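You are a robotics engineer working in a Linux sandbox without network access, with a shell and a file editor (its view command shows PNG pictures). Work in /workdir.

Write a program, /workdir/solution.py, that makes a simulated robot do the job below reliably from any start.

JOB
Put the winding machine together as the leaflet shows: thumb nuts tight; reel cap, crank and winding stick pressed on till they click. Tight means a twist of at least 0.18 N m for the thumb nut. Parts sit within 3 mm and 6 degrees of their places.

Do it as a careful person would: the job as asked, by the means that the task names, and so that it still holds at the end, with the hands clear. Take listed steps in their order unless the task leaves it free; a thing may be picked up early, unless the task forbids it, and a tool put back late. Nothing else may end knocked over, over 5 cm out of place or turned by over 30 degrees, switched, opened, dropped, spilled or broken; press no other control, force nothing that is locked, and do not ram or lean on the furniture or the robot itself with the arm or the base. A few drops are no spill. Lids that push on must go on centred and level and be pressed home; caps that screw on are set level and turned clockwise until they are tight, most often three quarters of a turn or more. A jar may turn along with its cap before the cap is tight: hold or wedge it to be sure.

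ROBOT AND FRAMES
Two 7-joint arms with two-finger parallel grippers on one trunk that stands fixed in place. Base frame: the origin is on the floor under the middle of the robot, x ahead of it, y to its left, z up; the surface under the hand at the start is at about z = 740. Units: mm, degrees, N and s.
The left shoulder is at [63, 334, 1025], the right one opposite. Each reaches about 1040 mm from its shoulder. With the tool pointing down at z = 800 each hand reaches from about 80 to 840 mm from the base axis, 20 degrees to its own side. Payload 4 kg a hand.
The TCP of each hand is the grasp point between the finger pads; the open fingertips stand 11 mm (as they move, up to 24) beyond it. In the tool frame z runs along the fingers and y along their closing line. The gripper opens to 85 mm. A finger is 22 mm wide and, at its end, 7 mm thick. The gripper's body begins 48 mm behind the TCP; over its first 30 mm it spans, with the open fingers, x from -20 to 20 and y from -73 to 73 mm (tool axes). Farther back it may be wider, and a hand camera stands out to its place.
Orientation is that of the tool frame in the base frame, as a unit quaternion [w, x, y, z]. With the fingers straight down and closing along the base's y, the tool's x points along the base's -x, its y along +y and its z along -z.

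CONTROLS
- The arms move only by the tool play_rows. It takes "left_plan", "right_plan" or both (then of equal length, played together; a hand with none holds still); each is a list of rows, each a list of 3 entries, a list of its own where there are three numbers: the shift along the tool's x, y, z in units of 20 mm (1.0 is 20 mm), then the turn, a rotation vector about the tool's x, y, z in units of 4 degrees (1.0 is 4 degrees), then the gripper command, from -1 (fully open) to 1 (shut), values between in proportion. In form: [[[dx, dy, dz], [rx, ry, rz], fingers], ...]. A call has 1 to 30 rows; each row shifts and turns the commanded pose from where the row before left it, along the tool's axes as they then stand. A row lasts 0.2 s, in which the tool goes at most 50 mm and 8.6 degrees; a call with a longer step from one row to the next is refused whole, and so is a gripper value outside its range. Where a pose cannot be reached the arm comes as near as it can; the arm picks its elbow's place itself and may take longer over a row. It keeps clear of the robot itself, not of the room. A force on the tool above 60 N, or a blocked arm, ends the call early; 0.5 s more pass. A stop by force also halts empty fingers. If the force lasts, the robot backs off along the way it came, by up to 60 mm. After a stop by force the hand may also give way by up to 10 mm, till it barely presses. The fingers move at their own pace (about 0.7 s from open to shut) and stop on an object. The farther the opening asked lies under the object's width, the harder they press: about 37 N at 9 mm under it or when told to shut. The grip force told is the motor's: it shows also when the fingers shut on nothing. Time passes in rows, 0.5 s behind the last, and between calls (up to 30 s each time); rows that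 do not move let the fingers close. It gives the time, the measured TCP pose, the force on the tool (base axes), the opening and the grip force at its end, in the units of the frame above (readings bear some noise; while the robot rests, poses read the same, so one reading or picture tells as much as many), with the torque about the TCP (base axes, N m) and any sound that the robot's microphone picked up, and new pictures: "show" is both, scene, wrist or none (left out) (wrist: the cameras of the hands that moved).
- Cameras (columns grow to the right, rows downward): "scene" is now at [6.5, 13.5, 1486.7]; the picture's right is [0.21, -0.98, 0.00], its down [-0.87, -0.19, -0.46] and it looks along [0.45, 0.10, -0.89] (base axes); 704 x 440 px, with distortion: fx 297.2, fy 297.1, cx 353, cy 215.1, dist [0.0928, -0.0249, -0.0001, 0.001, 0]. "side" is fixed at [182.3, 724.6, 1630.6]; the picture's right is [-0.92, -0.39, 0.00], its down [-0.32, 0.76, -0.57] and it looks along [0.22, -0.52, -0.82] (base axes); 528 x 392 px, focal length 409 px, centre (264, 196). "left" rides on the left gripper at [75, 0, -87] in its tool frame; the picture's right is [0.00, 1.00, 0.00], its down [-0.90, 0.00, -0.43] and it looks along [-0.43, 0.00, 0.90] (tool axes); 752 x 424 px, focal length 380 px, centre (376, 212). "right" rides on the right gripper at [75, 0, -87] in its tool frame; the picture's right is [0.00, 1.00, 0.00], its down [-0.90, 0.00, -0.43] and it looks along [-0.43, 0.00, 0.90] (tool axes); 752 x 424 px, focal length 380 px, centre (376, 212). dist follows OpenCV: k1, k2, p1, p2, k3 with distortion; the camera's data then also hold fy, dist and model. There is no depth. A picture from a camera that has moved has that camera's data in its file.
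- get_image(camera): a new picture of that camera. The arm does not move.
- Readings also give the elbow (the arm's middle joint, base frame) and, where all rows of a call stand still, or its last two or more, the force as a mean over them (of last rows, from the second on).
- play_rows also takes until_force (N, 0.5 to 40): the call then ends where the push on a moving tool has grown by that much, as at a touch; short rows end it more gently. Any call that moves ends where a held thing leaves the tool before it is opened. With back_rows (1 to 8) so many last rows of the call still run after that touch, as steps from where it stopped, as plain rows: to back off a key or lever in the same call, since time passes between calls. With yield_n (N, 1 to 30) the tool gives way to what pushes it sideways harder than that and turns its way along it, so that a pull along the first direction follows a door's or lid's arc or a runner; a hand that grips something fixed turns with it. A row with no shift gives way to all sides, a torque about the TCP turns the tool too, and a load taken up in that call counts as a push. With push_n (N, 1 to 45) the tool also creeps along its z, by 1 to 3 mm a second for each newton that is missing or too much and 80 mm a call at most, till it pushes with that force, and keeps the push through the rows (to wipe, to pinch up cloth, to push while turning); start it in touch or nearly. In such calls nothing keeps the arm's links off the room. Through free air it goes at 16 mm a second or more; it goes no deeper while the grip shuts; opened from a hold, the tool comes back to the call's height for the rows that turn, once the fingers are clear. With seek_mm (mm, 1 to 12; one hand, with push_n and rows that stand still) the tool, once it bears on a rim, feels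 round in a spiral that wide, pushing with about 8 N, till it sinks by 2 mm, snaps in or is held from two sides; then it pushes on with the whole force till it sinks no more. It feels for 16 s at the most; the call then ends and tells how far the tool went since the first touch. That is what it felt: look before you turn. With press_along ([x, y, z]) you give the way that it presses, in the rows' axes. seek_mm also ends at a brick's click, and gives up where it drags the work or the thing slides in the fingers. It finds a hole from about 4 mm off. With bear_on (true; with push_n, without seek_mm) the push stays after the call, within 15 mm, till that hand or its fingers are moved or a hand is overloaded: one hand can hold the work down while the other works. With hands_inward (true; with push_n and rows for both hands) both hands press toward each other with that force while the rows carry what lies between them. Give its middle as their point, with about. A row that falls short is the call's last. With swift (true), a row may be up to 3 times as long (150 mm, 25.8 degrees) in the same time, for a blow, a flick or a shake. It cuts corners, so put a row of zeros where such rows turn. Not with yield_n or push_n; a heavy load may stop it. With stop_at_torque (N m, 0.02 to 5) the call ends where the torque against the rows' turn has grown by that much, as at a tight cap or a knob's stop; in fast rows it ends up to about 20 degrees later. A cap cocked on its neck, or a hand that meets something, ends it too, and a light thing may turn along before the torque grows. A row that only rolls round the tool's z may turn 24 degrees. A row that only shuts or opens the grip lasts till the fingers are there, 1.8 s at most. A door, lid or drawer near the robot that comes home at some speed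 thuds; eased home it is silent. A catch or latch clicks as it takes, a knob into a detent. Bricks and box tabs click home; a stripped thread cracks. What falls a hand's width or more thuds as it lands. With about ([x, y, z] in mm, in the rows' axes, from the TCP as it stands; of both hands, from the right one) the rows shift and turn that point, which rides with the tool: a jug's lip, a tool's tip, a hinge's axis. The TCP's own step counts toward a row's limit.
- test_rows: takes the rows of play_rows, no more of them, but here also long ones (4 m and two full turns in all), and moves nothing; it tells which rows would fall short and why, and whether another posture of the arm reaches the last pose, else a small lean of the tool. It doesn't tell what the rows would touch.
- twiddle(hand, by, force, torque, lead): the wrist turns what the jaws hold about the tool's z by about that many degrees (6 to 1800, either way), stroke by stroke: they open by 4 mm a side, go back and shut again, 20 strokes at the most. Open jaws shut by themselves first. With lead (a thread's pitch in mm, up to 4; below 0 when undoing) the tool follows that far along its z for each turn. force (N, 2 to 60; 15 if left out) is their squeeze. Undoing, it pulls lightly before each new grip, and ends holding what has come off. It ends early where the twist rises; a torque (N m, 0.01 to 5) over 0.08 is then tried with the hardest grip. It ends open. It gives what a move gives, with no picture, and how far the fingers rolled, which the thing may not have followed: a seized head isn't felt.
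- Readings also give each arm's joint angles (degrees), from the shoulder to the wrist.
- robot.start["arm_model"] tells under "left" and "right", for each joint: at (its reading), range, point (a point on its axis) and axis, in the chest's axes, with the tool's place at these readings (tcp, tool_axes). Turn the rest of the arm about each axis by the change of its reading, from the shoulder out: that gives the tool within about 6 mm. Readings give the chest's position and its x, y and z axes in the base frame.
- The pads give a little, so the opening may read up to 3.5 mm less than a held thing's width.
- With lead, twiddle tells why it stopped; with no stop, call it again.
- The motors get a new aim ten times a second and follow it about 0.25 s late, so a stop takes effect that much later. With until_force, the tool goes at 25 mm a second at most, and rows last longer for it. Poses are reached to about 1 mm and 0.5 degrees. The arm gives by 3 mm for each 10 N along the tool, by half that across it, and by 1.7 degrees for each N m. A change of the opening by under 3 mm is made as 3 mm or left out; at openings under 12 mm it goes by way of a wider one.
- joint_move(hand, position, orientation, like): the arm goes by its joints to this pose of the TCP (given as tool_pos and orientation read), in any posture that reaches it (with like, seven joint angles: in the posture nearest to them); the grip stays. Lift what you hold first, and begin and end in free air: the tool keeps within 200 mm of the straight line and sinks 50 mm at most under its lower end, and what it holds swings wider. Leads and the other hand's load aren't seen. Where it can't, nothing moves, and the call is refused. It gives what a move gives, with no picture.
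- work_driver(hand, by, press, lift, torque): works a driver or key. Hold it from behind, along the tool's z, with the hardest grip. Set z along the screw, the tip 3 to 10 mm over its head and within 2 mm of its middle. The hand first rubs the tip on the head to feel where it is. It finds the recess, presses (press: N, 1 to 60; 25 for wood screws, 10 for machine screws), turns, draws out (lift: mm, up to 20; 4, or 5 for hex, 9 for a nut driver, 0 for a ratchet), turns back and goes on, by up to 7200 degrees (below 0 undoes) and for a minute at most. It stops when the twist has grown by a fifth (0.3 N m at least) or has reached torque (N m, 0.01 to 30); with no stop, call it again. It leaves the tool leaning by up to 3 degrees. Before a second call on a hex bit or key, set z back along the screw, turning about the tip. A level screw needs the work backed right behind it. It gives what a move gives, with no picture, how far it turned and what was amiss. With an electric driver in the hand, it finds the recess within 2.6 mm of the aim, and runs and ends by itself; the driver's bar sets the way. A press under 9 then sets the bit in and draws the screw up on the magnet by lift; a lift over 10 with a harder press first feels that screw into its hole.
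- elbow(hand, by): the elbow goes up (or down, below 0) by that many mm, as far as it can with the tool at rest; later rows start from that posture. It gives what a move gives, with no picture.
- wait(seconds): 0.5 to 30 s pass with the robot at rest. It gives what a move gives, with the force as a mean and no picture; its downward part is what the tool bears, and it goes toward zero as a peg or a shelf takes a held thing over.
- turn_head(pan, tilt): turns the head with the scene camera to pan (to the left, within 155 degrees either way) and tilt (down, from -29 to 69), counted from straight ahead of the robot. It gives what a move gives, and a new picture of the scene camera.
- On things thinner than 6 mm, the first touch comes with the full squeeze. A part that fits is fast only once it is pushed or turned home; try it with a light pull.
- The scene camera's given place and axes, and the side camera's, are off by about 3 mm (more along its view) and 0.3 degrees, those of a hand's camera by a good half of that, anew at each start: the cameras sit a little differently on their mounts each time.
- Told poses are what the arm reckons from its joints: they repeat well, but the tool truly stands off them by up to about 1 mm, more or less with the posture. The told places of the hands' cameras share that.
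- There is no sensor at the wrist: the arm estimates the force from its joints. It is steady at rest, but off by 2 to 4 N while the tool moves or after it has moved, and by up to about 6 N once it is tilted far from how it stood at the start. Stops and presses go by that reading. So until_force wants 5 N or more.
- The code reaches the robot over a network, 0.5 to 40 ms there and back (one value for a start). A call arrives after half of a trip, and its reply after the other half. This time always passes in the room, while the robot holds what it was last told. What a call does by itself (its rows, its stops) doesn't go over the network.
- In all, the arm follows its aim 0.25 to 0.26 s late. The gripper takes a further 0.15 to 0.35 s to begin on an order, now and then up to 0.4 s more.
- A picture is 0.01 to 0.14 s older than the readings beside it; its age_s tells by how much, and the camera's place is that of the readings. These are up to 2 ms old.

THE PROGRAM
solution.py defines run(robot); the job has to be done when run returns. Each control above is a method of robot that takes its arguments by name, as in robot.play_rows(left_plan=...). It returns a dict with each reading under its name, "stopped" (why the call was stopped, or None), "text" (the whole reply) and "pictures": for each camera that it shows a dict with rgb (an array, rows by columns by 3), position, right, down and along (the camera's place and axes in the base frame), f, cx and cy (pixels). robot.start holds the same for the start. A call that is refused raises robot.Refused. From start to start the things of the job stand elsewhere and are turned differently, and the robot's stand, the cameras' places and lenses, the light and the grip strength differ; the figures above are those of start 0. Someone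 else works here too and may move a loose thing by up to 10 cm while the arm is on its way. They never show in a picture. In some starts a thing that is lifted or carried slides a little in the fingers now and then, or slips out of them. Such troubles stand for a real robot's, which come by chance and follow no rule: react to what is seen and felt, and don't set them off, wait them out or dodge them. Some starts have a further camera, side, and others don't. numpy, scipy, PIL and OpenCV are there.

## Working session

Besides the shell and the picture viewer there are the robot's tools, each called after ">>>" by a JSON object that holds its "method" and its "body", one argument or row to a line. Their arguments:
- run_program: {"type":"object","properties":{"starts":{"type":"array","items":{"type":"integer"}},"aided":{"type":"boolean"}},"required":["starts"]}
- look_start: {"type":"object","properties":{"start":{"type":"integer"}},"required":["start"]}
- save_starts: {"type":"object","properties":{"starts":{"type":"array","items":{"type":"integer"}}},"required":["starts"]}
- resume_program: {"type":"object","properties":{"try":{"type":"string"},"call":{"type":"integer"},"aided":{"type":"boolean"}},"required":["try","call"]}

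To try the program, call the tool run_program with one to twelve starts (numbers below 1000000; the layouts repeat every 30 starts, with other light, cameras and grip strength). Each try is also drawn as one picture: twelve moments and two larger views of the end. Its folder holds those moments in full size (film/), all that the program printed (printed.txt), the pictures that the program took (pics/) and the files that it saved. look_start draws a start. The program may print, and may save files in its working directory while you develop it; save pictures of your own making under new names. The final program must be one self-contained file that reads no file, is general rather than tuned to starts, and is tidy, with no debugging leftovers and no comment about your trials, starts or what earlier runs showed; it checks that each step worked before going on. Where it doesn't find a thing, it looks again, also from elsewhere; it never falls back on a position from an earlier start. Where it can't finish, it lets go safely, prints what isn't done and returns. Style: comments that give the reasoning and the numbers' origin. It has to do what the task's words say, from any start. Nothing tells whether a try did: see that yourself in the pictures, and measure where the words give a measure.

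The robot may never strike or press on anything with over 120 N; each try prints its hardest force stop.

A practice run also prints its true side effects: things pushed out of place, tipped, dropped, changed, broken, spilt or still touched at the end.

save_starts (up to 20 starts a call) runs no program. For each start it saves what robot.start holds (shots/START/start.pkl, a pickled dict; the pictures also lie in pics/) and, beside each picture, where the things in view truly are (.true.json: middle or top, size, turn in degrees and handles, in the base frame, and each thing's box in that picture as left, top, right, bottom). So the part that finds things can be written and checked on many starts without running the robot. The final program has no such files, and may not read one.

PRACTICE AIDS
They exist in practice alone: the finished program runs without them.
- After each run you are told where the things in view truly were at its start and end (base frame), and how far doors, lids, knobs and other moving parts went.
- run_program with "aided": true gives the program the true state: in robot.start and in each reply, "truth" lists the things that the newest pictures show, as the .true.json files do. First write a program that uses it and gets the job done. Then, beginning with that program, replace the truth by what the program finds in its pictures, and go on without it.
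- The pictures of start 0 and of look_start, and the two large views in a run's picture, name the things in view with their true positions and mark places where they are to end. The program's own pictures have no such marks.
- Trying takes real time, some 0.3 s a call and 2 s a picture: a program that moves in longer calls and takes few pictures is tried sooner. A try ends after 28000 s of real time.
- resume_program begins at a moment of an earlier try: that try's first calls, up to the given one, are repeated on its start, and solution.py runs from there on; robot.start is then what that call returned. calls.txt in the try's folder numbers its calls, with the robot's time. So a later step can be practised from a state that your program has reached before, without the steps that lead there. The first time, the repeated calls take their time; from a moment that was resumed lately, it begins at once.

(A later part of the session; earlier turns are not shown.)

View /tmp/m.png

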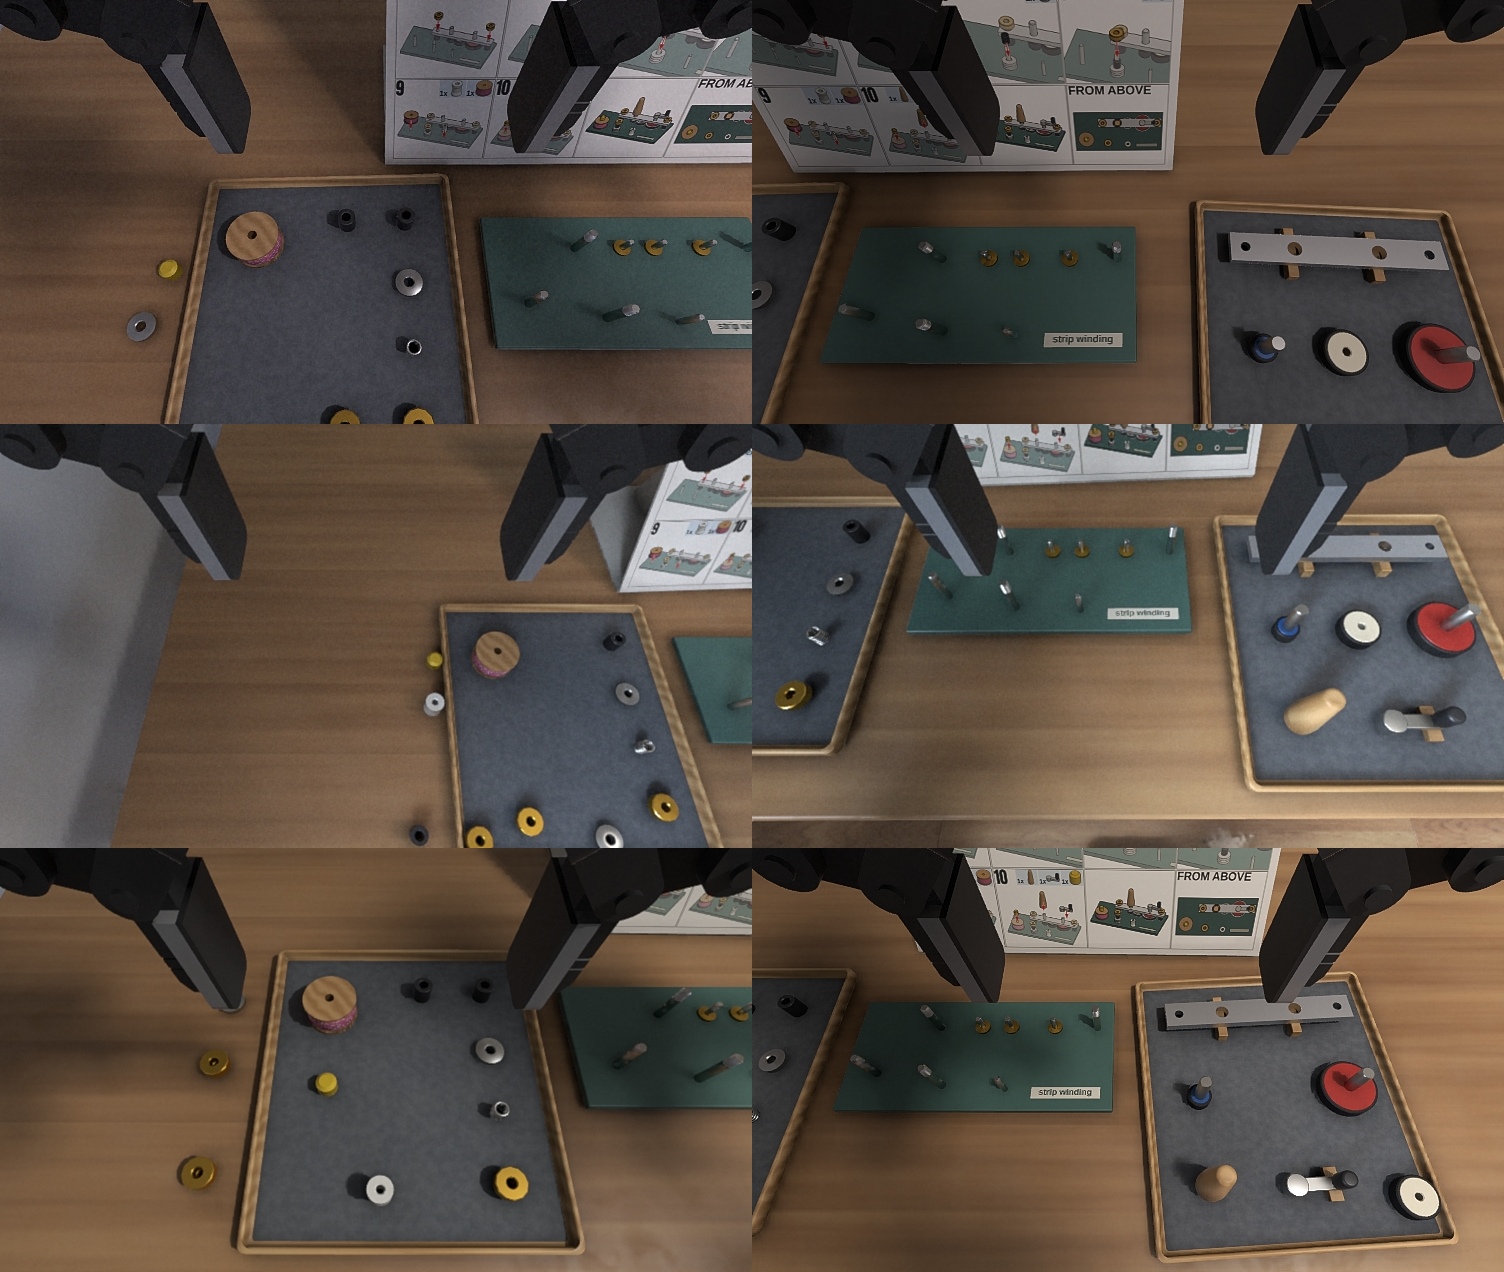

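```bash
cd /workdir; cat > lib0.py <<'E'
import numpy as np, cv2, pickle, math
from scipy.spatial.transform import Rotation as Rot

def quat_to_R(q):
    return Rot.from_quat([q[1], q[2], q[3], q[0]]).as_matrix()
def R_to_quat(R):
    x, y, z, w = Rot.from_matrix(R).as_quat()
    return [float(w), float(x), float(y), float(z)]
DOWN = np.diag([-1.0, 1.0, -1.0])
def rz(d): return Rot.from_euler('z', d, degrees=True).as_matrix()
def ry(d): return Rot.from_euler('y', d, degrees=True).as_matrix()
def rx(d): return Rot.from_euler('x', d, degrees=True).as_matrix()
CAM = np.array([75., 0, -87]); ALONG = np.array([-0.43, 0, 0.903])

class Bot:
    def __init__(s, robot):
        s.r = robot; s.last = robot.start; s.grip = {'left': -1, 'right': -1}; s.n = 0
    def pose(s, h):
        return np.array(s.last[h + '_tool_pos'], float), quat_to_R(s.last[h + '_orientation'])
    def rows(s, p0, R0, p1, R1, g, step=40, turn=8):
        rv = Rot.from_matrix(R0.T @ R1).as_rotvec()
        n = max(1, math.ceil(np.linalg.norm(p1 - p0) / step), math.ceil(np.degrees(np.linalg.norm(rv)) / turn))
        out = []
        for i in range(n):
            Ri = R0 @ Rot.from_rotvec(rv * i / n).as_matrix()
            out.append([(Ri.T @ (p1 - p0) / n / 20).tolist(), (np.degrees(rv) / n / 4).tolist(), g])
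        return out
    def play(s, h, rows, **k):
        for i in range(0, len(rows), 30):
            s.last = s.r.play_rows(**{h + '_plan': rows[i:i + 30]}, **k)
            if s.last['stopped']: print('STOP', s.last['stopped']); break
        return s.last
    def move(s, h, p, R=None, g=None, step=40, **k):
        p0, R0 = s.pose(h)
        if g is not None: s.grip[h] = g
        s.play(h, s.rows(p0, R0, np.array(p, float), R0 if R is None else R, s.grip[h], step), **k)
        p1, R1 = s.pose(h)
        print('move', h, np.round(p, 1), 'err', np.round(p1 - p, 1), 'F', s.last[h + '_ft_force'], 'J', s.last[h + '_joint angles'])
    def pic(s, cam, name=None):
        r = s.r.get_image(camera=cam)
        p = r['pictures'][cam]
        if name: pickle.dump({'pic': p, 'last': {k: v for k, v in s.last.items() if k != 'pictures'}}, open(name + '.pkl', 'wb'))
        return p
    def look(s, h, target, R, dist):
        s.move(h, np.array(target) - R @ (CAM + ALONG * dist), R)
E
python3 -c "
import pickle,numpy as np,cv2
d=pickle.load(open('shots/0/start.pkl','rb'))
def ray(p,u,v):
    K=np.array([[p['f'],0,p['cx']],[0,p.get('fy',p['f']),p['cy']],[0,0,1]])
    x,y=cv2.undistortPoints(np.array([[[u,v]]],float),K,p.get('dist',np.zeros(5)))[0,0]
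    return p['right']*x+p['down']*y+p['along']
def hit(p,u,v,z):
    r=ray(p,u,v); return p['position']+r*(z-p['position'][2])/r[2]
s=d['pictures']['scene']
for uv in [(331,140),(464,163),(324,168),(418,184),(316,205),(416,222)]: print(hit(s,*uv,745))
for z in (900,950,1000,1050): print(z,hit(s,337,30,z),hit(s,502,51,z))
"
```

```text
[639.70922959 222.33340271 745.        ]
[ 633.82280799 -197.99970494  745.        ]
[527.73079089 216.50730296 745.        ]
[529.31974161 -71.09587399 745.        ]
[396.69993423 205.88829964 745.        ]
[402.59531653 -79.90935055 745.        ]
900 [944.265395  267.3209861 900.       ] [ 937.34375731 -237.60095851  900.        ]
950 [864.34674876 245.68974474 950.        ] [ 858.01498985 -216.20152451  950.        ]
1000 [ 784.42810252  224.05850338 1000.        ] [ 778.6862224  -194.80209052 1000.        ]
1050 [ 704.50945627  202.42726202 1050.        ] [ 699.35745495 -173.40265652 1050.        ]
```

```bash
cd /workdir; cat lib0.py > solution.py; cat >> solution.py <<'E'

def run(robot):
    b = Bot(robot)
    R = ry(-30) @ DOWN
    bot = np.array([637., 12, 745]); up = np.array([148., 0, 255]); up /= np.linalg.norm(up)
    k = 0
    for s in (215, 140, 65):
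        for y in (-110, 0, 110):
            tgt = bot + up * (s+20) + np.array([0, y, 0])
            b.look('right', tgt, R, 165)
            b.pic('right', f'leaf{k}'); k += 1
    b.move('right', [420, 60, 950], DOWN)
    k = 0
    for (x, y) in ((470, 65), (470, 0), (470, 130)):
        b.move('right', [x, y, 860], DOWN); b.pic('right', f'base{k}'); k += 1
    R = ry(-35) @ DOWN
    for y in (130, 65, 0):
        b.look('right', [475, y, 790], R, 190); b.pic('right', f'base{k}'); k += 1
    b.move('right', [450, -250, 900], DOWN); b.pic('right', 'tr0')
    b.move('right', [540, -250, 850], DOWN); b.pic('right', 'tr1')
    b.move('right', [350, -280, 850], DOWN); b.pic('right', 'tr2')
    b.move('left', [450, 330, 900], DOWN); b.pic('left', 'tl0')
    b.move('left', [450, 300, 810], DOWN); b.pic('left', 'tl1')
    b.move('left', [370, 300, 810], DOWN); b.pic('left', 'tl2')
    b.move('left', [490, 450, 830], DOWN); b.pic('left', 'tl3')
    print(b.last['text'])
E
```

```text
(no output)
```

>>> {"method": "run_program", "body": {
  "starts": [0],
  "aided": true
}}

```text
start 0: the program ran to its end; ended at 36 s after 45 calls; force stops 0; side effects: none; picture: runs/003_start0/film.png
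truly, at the start (base frame, mm): drive wheel middle [430.0, -332.0, 768.0], turned -89.0 degrees; idler wheel middle [429.0, -252.0, 752.0], turned -89.0 degrees; spindle wheel middle [427.0, -182.0, 768.0], turned -89.0 degrees; spacer sleeve middle [392.0, 534.0, 750.0], turned 127.0 degrees; spacer sleeve middle [526.0, 272.0, 755.0], turned -91.0 degrees; bridge bar middle [519.0, -255.0, 761.0], turned -89.0 degrees; tension disc middle [462.0, 333.0, 749.0], turned -91.0 degrees; tension disc middle [461.0, 273.0, 749.0], turned -91.0 degrees; tension spring middle [401.0, 274.0, 753.0], turned -91.0 degrees; strip reel middle [509.0, 422.0, 758.0], turned -91.0 degrees; guide roller middle [463.0, 528.0, 752.0], turned 5.0 degrees; thumb nut middle [321.0, 388.0, 752.0], turned 74.0 degrees; thumb nut middle [342.0, 335.0, 752.0], turned -91.0 degrees; thumb nut middle [341.0, 275.0, 752.0], turned -91.0 degrees; reel cap middle [429.0, 424.0, 753.0], turned -91.0 degrees; hand crank middle [303.0, -346.0, 754.0], turned -69.0 degrees
truly, at the end (base frame, mm): drive wheel middle [430.0, -332.0, 768.0], turned -89.0 degrees; idler wheel middle [429.0, -252.0, 752.0], turned -89.0 degrees; spindle wheel middle [427.0, -182.0, 768.0], turned -89.0 degrees; spacer sleeve middle [392.0, 534.0, 750.0], turned 127.0 degrees; spacer sleeve middle [526.0, 272.0, 755.0], turned -91.0 degrees; bridge bar middle [519.0, -255.0, 761.0], turned -89.0 degrees; tension disc middle [462.0, 333.0, 749.0], turned -91.0 degrees; tension disc middle [461.0, 273.0, 749.0], turned -91.0 degrees; tension spring middle [401.0, 274.0, 753.0], turned -91.0 degrees; strip reel middle [509.0, 422.0, 758.0], turned -91.0 degrees; guide roller middle [463.0, 528.0, 752.0], turned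 5.0 degrees; thumb nut middle [321.0, 388.0, 752.0], turned 74.0 degrees; thumb nut middle [342.0, 335.0, 752.0], turned -91.0 degrees; thumb nut middle [341.0, 275.0, 752.0], turned -91.0 degrees; reel cap middle [429.0, 424.0, 753.0], turned -91.0 degrees; hand crank middle [303.0, -346.0, 754.0], turned -69.0 degrees
132.9]
move right [652.2 122.  874.2] err [-0.5 -0.1 -1.1] F [-1.6, 0.6, -0.6] J [52.3, 54.7, 14.9, 60.1, 12.8, 45.5, 127.0]
move right [420  60 950] err [ 0.5  0.9 -0.8] F [-1.8, 1.1, 1.3] J [48.3, 34.4, 2.0, 76.7, -1.2, 68.8, 133.7]
move right [470  65 860] err [-0.3  0.3  0.3] F [-1.6, 1.1, 1.4] J [45.0, 44.6, 2.4, 74.8, -2.1, 60.7, 137.7]
move right [470   0 860] err [-0.7 -0.1 -0.5] F [-2.9, 1.4, 0.1] J [40.3, 39.5, 2.9, 85.5, -2.5, 55.1, 143.4]
move right [470 130 860] err [1.2 0.2 0. ] F [-1.8, 1.0, 0.3] J [49.7, 51.0, 3.8, 61.4, -3.2, 67.9, 133.9]
move right [421.  130.  855.4] err [-0.7  0.1  0.1] F [-1.8, 0.1, 1.2] J [87.6, 44.7, 31.1, 96.0, 21.8, 30.9, 95.0]
move right [421.   65.  855.4] err [-0.   0.1 -0.1] F [-2.4, 0.7, 0.2] J [88.8, 40.3, 35.9, 108.3, 23.3, 21.9, 96.4]
move right [421.    0.  855.4] err [ 0.3 -0.6  0.4] F [-1.5, -0.1, 1.5] J [89.6, 36.7, 41.1, 119.5, 28.0, 13.2, 95.0]
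move right [ 450 -250  900] err [-0.4  1.8  0.9] F [-2.5, -0.4, 0.9] J [11.4, 22.1, -0.3, 108.5, 0.1, 49.3, 168.4]
move right [ 540 -250  850] err [-1.2 -2.3 -0.2] F [-2.7, 0.8, 1.0] J [3.1, 36.7, -9.4, 94.4, 7.7, 49.6, 163.9]
move right [ 350 -280  850] err [ 0.6  0.  -0.3] F [-2.6, 1.0, 0.3] J [-4.4, 18.7, -16.9, 130.1, 9.9, 32.1, 160.2]
move left [450 330 900] err [-0.5  0.5 -0.4] F [0.2, 0.1, 0.5] J [43.9, 32.5, 64.6, 111.4, -34.6, 58.5, -143.5]
move left [450 300 810] err [ 0.  -0.1  0. ] F [0.1, -0.1, 0.5] J [41.0, 41.4, 54.5, 116.8, -47.1, 47.1, -138.2]
move left [370 300 810] err [ 0.5 -1.2  0.5] F [1.2, 0.4, 0.0] J [45.2, 34.1, 55.2, 131.5, -48.9, 38.0, -133.2]
move left [490 450 830] err [-0.4  1.1 -1.2] F [-1.1, -0.3, -0.2] J [18.1, 43.8, 54.0, 105.2, -43.6, 54.6, -124.4]
t: 36.3
left_tool_pos: [489.6, 451.1, 828.8]
left_orientation: [0.0, 0.0, 1.0, -0.002]
left_ft_force: [-1.1, -0.3, -0.2]
left_torque: [-0.01, -0.34, 0.12]
left_grip_width: 85.2
left_finger_force: 0.0
left_joint angles: [18.1, 43.8, 54.0, 105.2, -43.6, 54.6, -124.4]
left_elbow: [342.9, 246.0, 1325.0]
right_tool_pos: [350.6, -279.9, 849.7]
right_orientation: [0.0, -0.002, 1.0, 0.002]
right_ft_force: [-1.9, 0.9, 0.7]
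right_torque: [0.0, -0.29, -0.01]
right_grip_width: 85.2
right_finger_force: 0.0
right_joint angles: [-4.4, 18.8, -16.9, 129.8, 9.7, 32.5, 160.3]
right_elbow: [193.1, -346.0, 1424.0]
left joints allow a turn about the tool's z of: [360.0, -70.0]
chest position: [0.1, -0.1, 1024.7]
chest axes: [[1.0, 0.0, 0.0], [0.0, 1.0, 0.0], [0.0, 0.0, 1.0]]
head pan, tilt: [12.1, 62.3]
```

```bash
cd /workdir; ls runs/003_start0 runs/003_start0/pics | head -80; cat runs/003_start0/calls.txt | head; cat > mont.py <<'E'
import sys,pickle
from PIL import Image
def load(f):
    if f.endswith('.pkl'): return Image.fromarray(pickle.load(open(f,'rb'))['pic']['rgb'])
    return Image.open(f).convert('RGB')
cols=int(sys.argv[1]); sc=float(sys.argv[2]); fs=sys.argv[3:]
ims=[load(f) for f in fs]
ims=[m.rotate(180) if m.size==(752,424) else m for m in ims]
ims=[m.resize((int(m.width*sc),int(m.height*sc)),Image.LANCZOS) for m in ims]
w=max(m.width for m in ims);h=max(m.height for m in ims)
W=Image.new('RGB',(w*cols,h*((len(ims)+cols-1)//cols)))
for i,m in enumerate(ims): W.paste(m,((i%cols)*w,(i//cols)*h))
W.save('/tmp/m.png')
E
python3 mont.py 1 1.8 runs/003_start0/leaf{2,0}.pkl
```

```text
runs/003_start0:
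base0.pkl
base1.pkl
base2.pkl
base3.pkl
base4.pkl
base5.pkl
calls.txt
film
film.png
leaf0.pkl
leaf1.pkl
leaf2.pkl
leaf3.pkl
leaf4.pkl
leaf5.pkl
leaf6.pkl
leaf7.pkl
leaf8.pkl
pics
printed.txt
solution.py
tl0.pkl
tl1.pkl
tl2.pkl
tl3.pkl
tr0.pkl
tr1.pkl
tr2.pkl

runs/003_start0/pics:
000_left.json
000_left.png
000_right.json
000_right.png
000_scene.json
000_scene.png
000_side.json
000_side.png
002_right.json
002_right.png
004_right.json
004_right.png
007_right.json
007_right.png
009_right.json
009_right.png
011_right.json
011_right.png
013_right.json
013_right.png
016_right.json
016_right.png
018_right.json
018_right.png
020_right.json
020_right.png
024_right.json
024_right.png
026_right.json
026_right.png
028_right.json
028_right.png
031_right.json
031_right.png
033_right.json
033_right.png
035_right.json
035_right.png
037_right.json
037_right.png
040_right.json
040_right.png
042_right.json
042_right.png
044_left.json
044_left.png
046_left.json
046_left.png
049_left.json
1 2.7 s play_rows
2 2.7 s get_image
3 3.9 s play_rows
4 3.9 s get_image
5 5.1 s play_rows
6 5.1 s get_image
7 7.1 s play_rows
8 7.1 s get_image
9 8.2 s play_rows
10 8.2 s get_image
```

View /tmp/m.png

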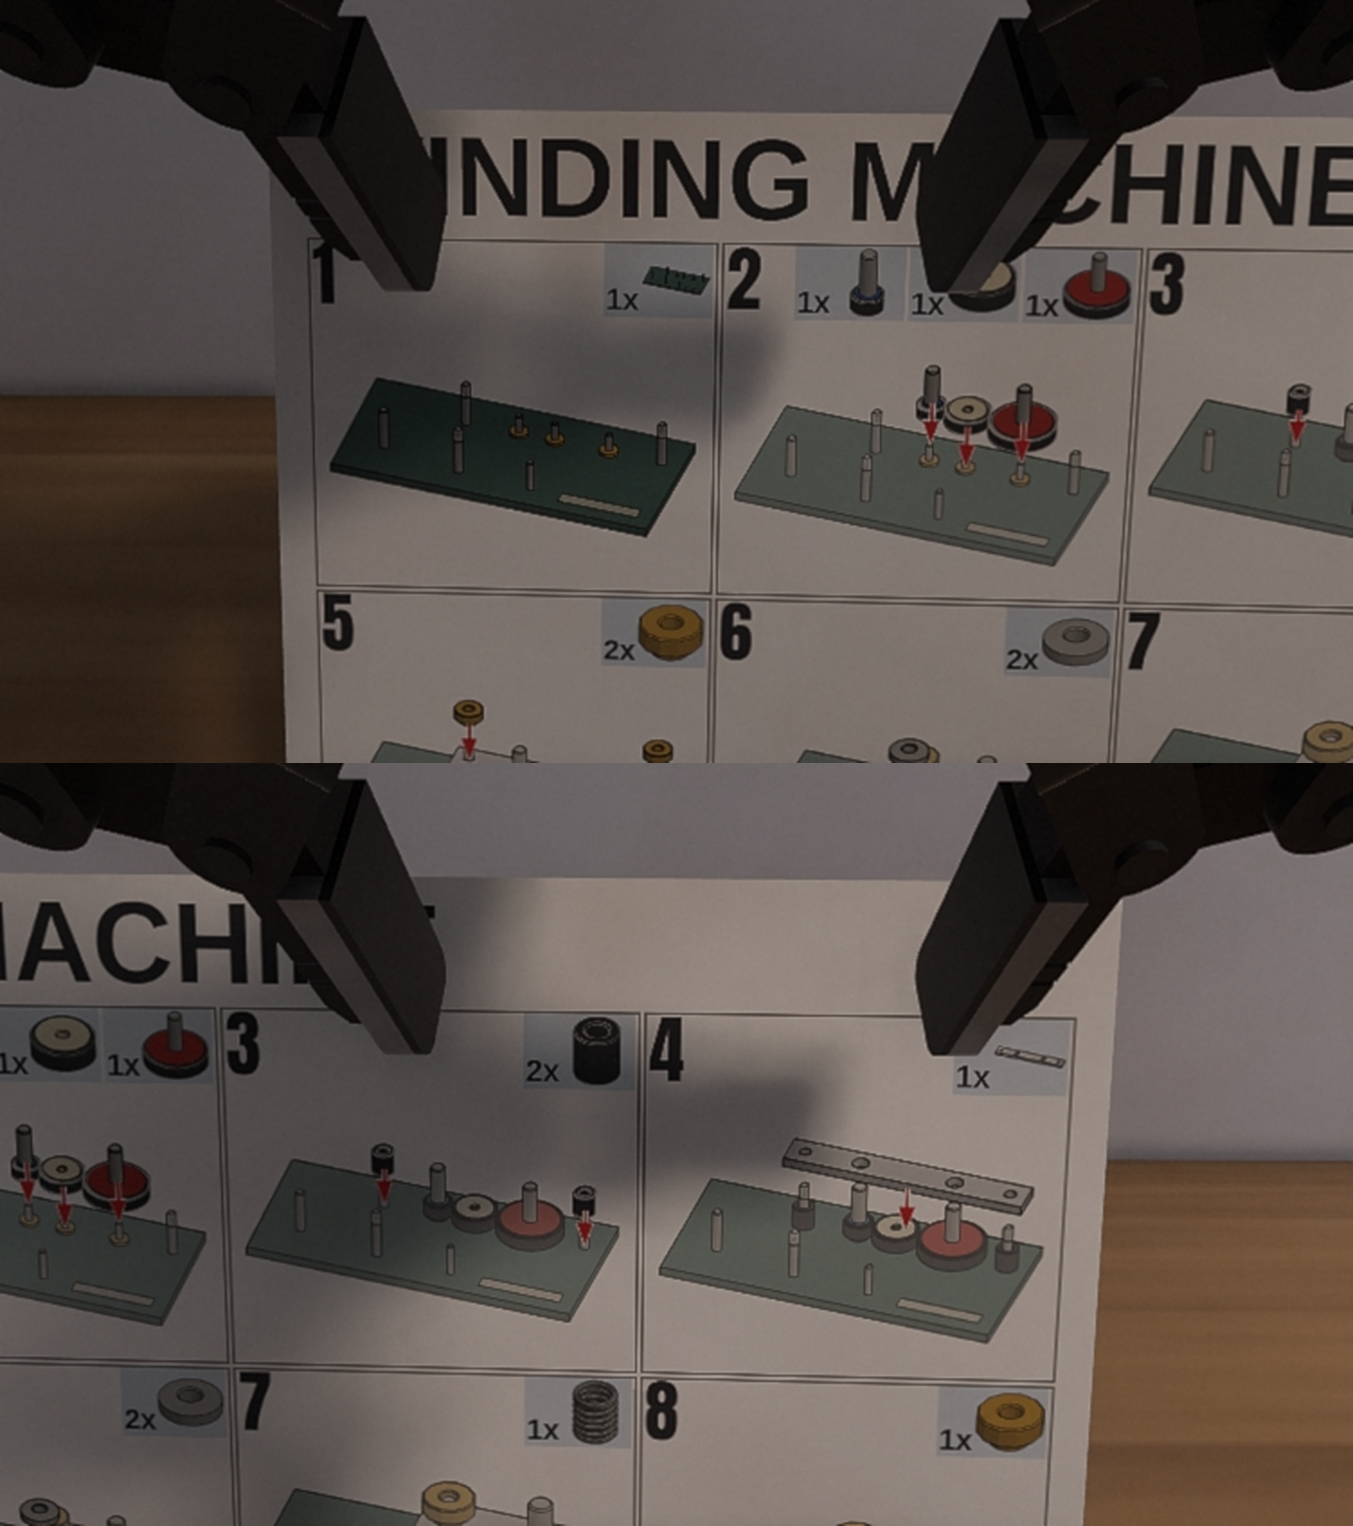

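```bash
cd /workdir; python3 - <<'E'
import pickle,numpy as np
from PIL import Image
def L(n): 
    a=pickle.load(open(f'runs/003_start0/{n}.pkl','rb'))['pic']['rgb'][::-1,::-1].astype(float)
    return Image.fromarray(np.clip(a*1.7,0,255).astype('uint8'))
W=Image.new('RGB',(1500,1500))
W.paste(L('leaf5').crop((160,130,660,380)).resize((1500,750),Image.LANCZOS),(0,0))
W.paste(L('leaf3').crop((110,130,610,380)).resize((1500,750),Image.LANCZOS),(0,750))
W.save('/tmp/m.png')
W=Image.new('RGB',(1500,1500))
W.paste(L('leaf8').crop((160,130,660,380)).resize((1500,750),Image.LANCZOS),(0,0))
W.paste(L('leaf6').crop((110,130,610,380)).resize((1500,750),Image.LANCZOS),(0,750))
W.save('/tmp/m2.png')
E
```

```text
(no output)
```

View /tmp/m.png

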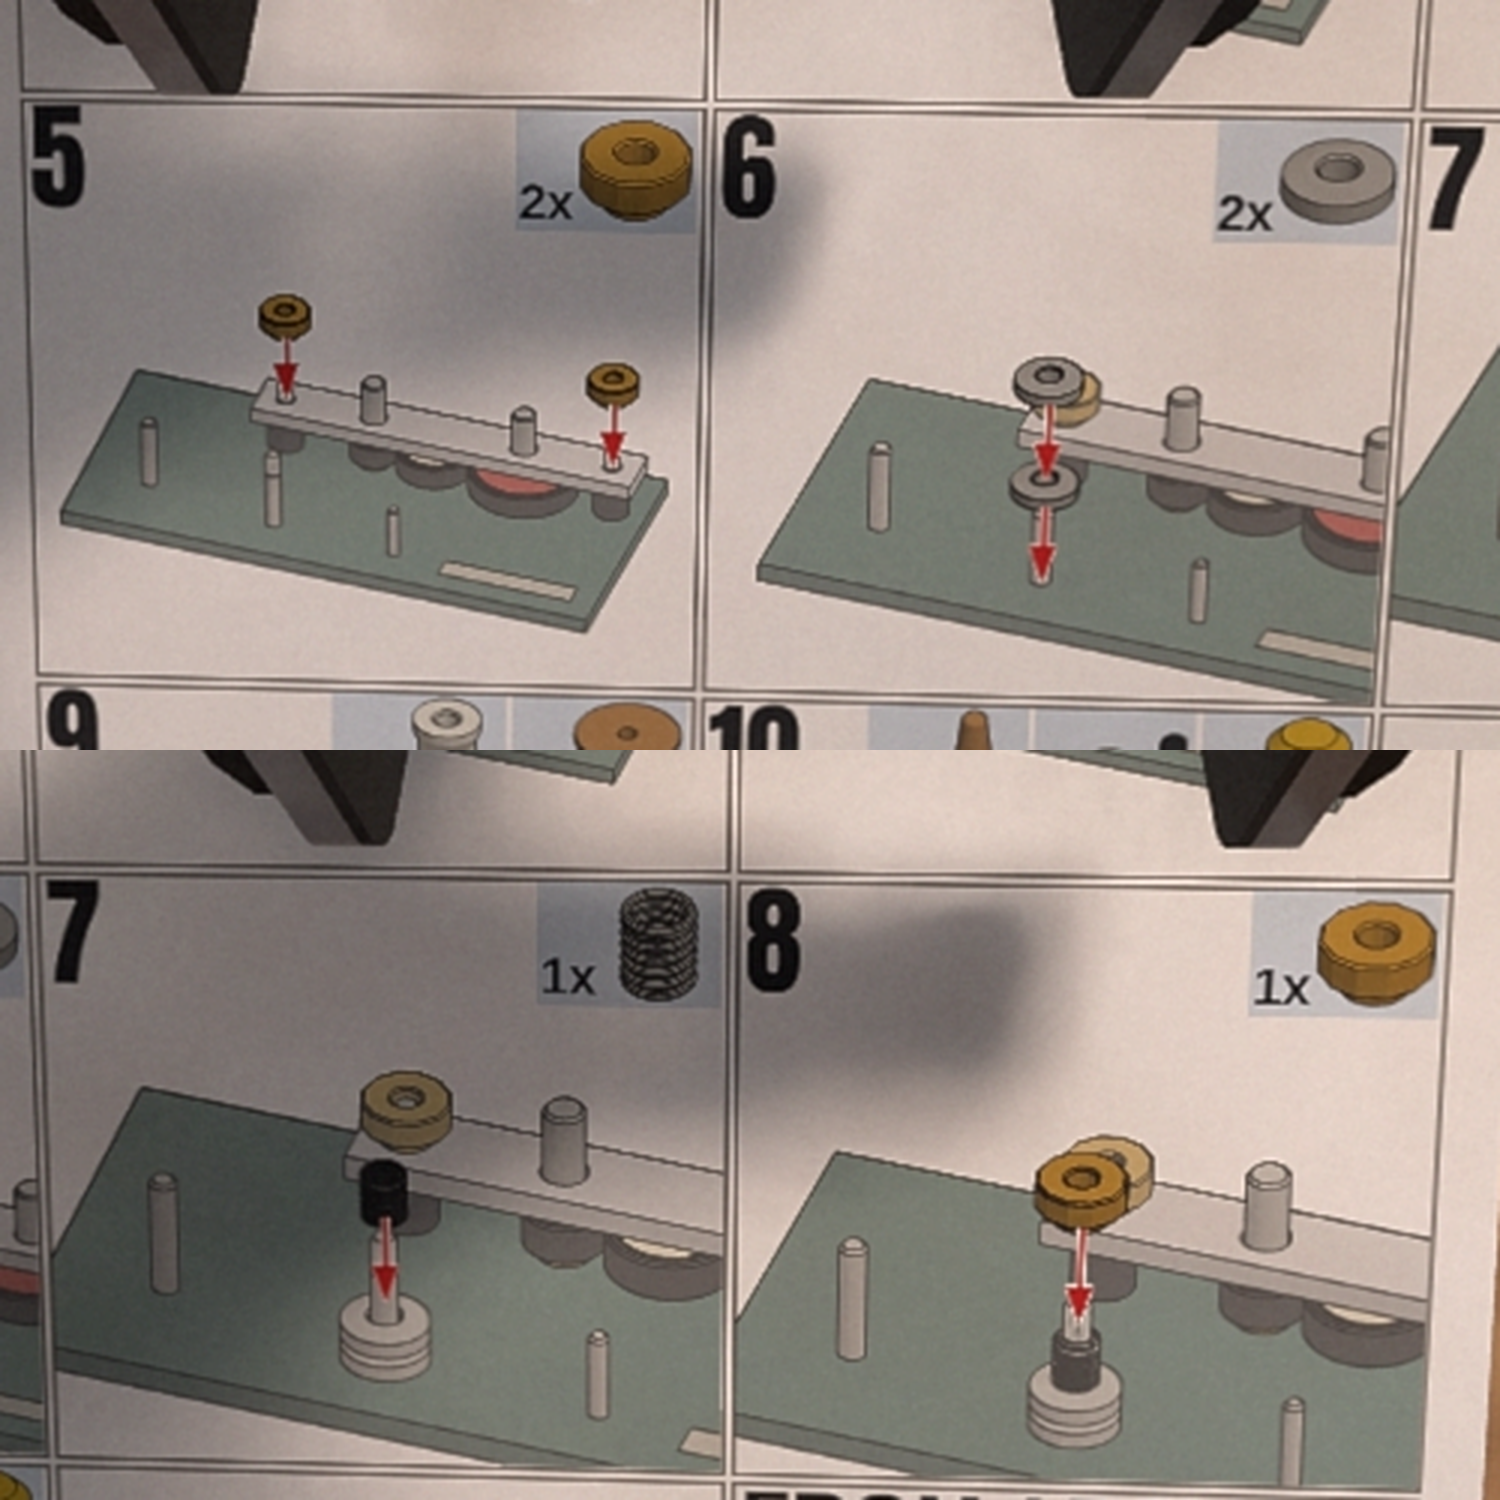

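View /tmp/m2.png

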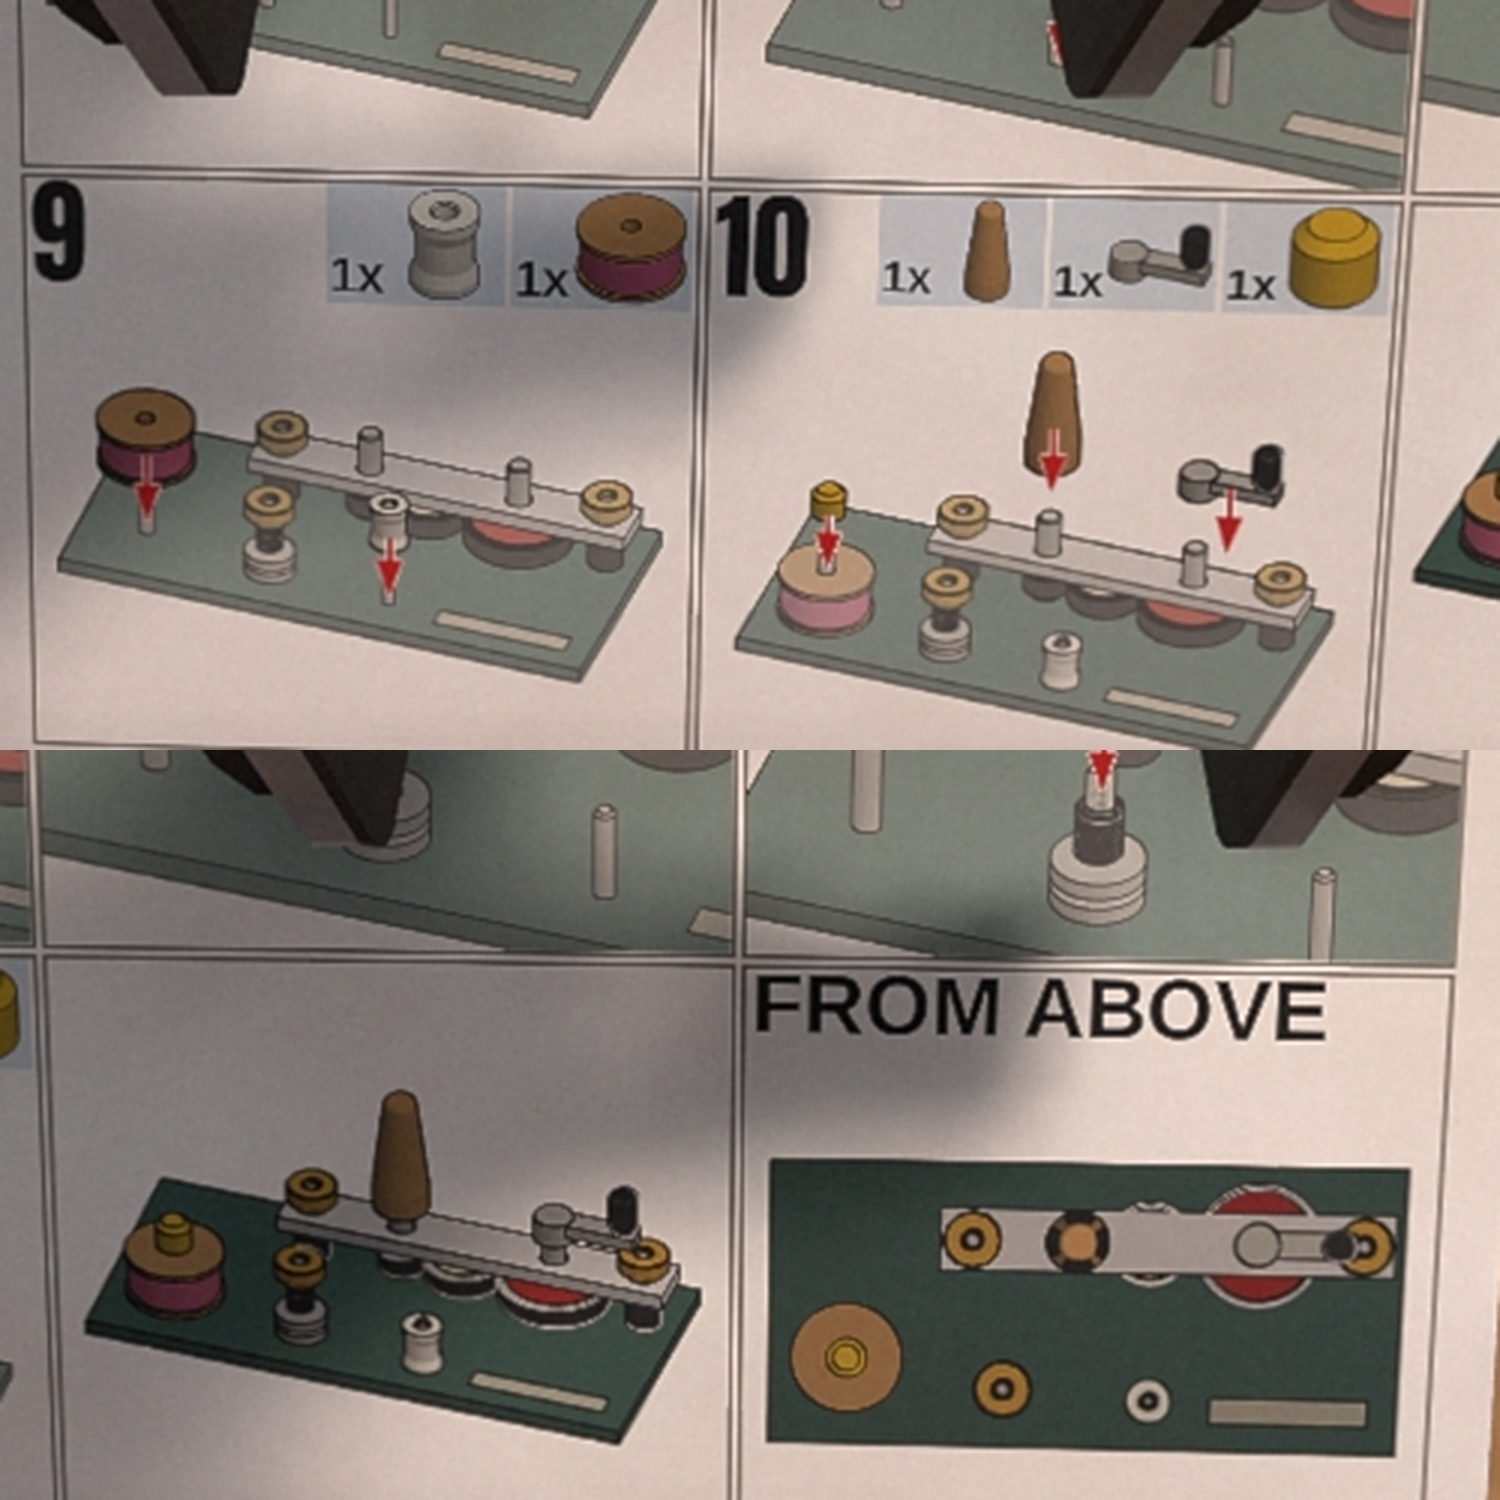

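```bash
cd /workdir
python3 mont.py 2 1.0 runs/003_start0/base{0,1,2,3,4,5}.pkl; cp /tmp/m.png /tmp/m2.png; python3 mont.py 2 1.0 runs/003_start0/t{r0,r1,r2,l1,l2,l3}.pkl
```

```text
(no output)
```

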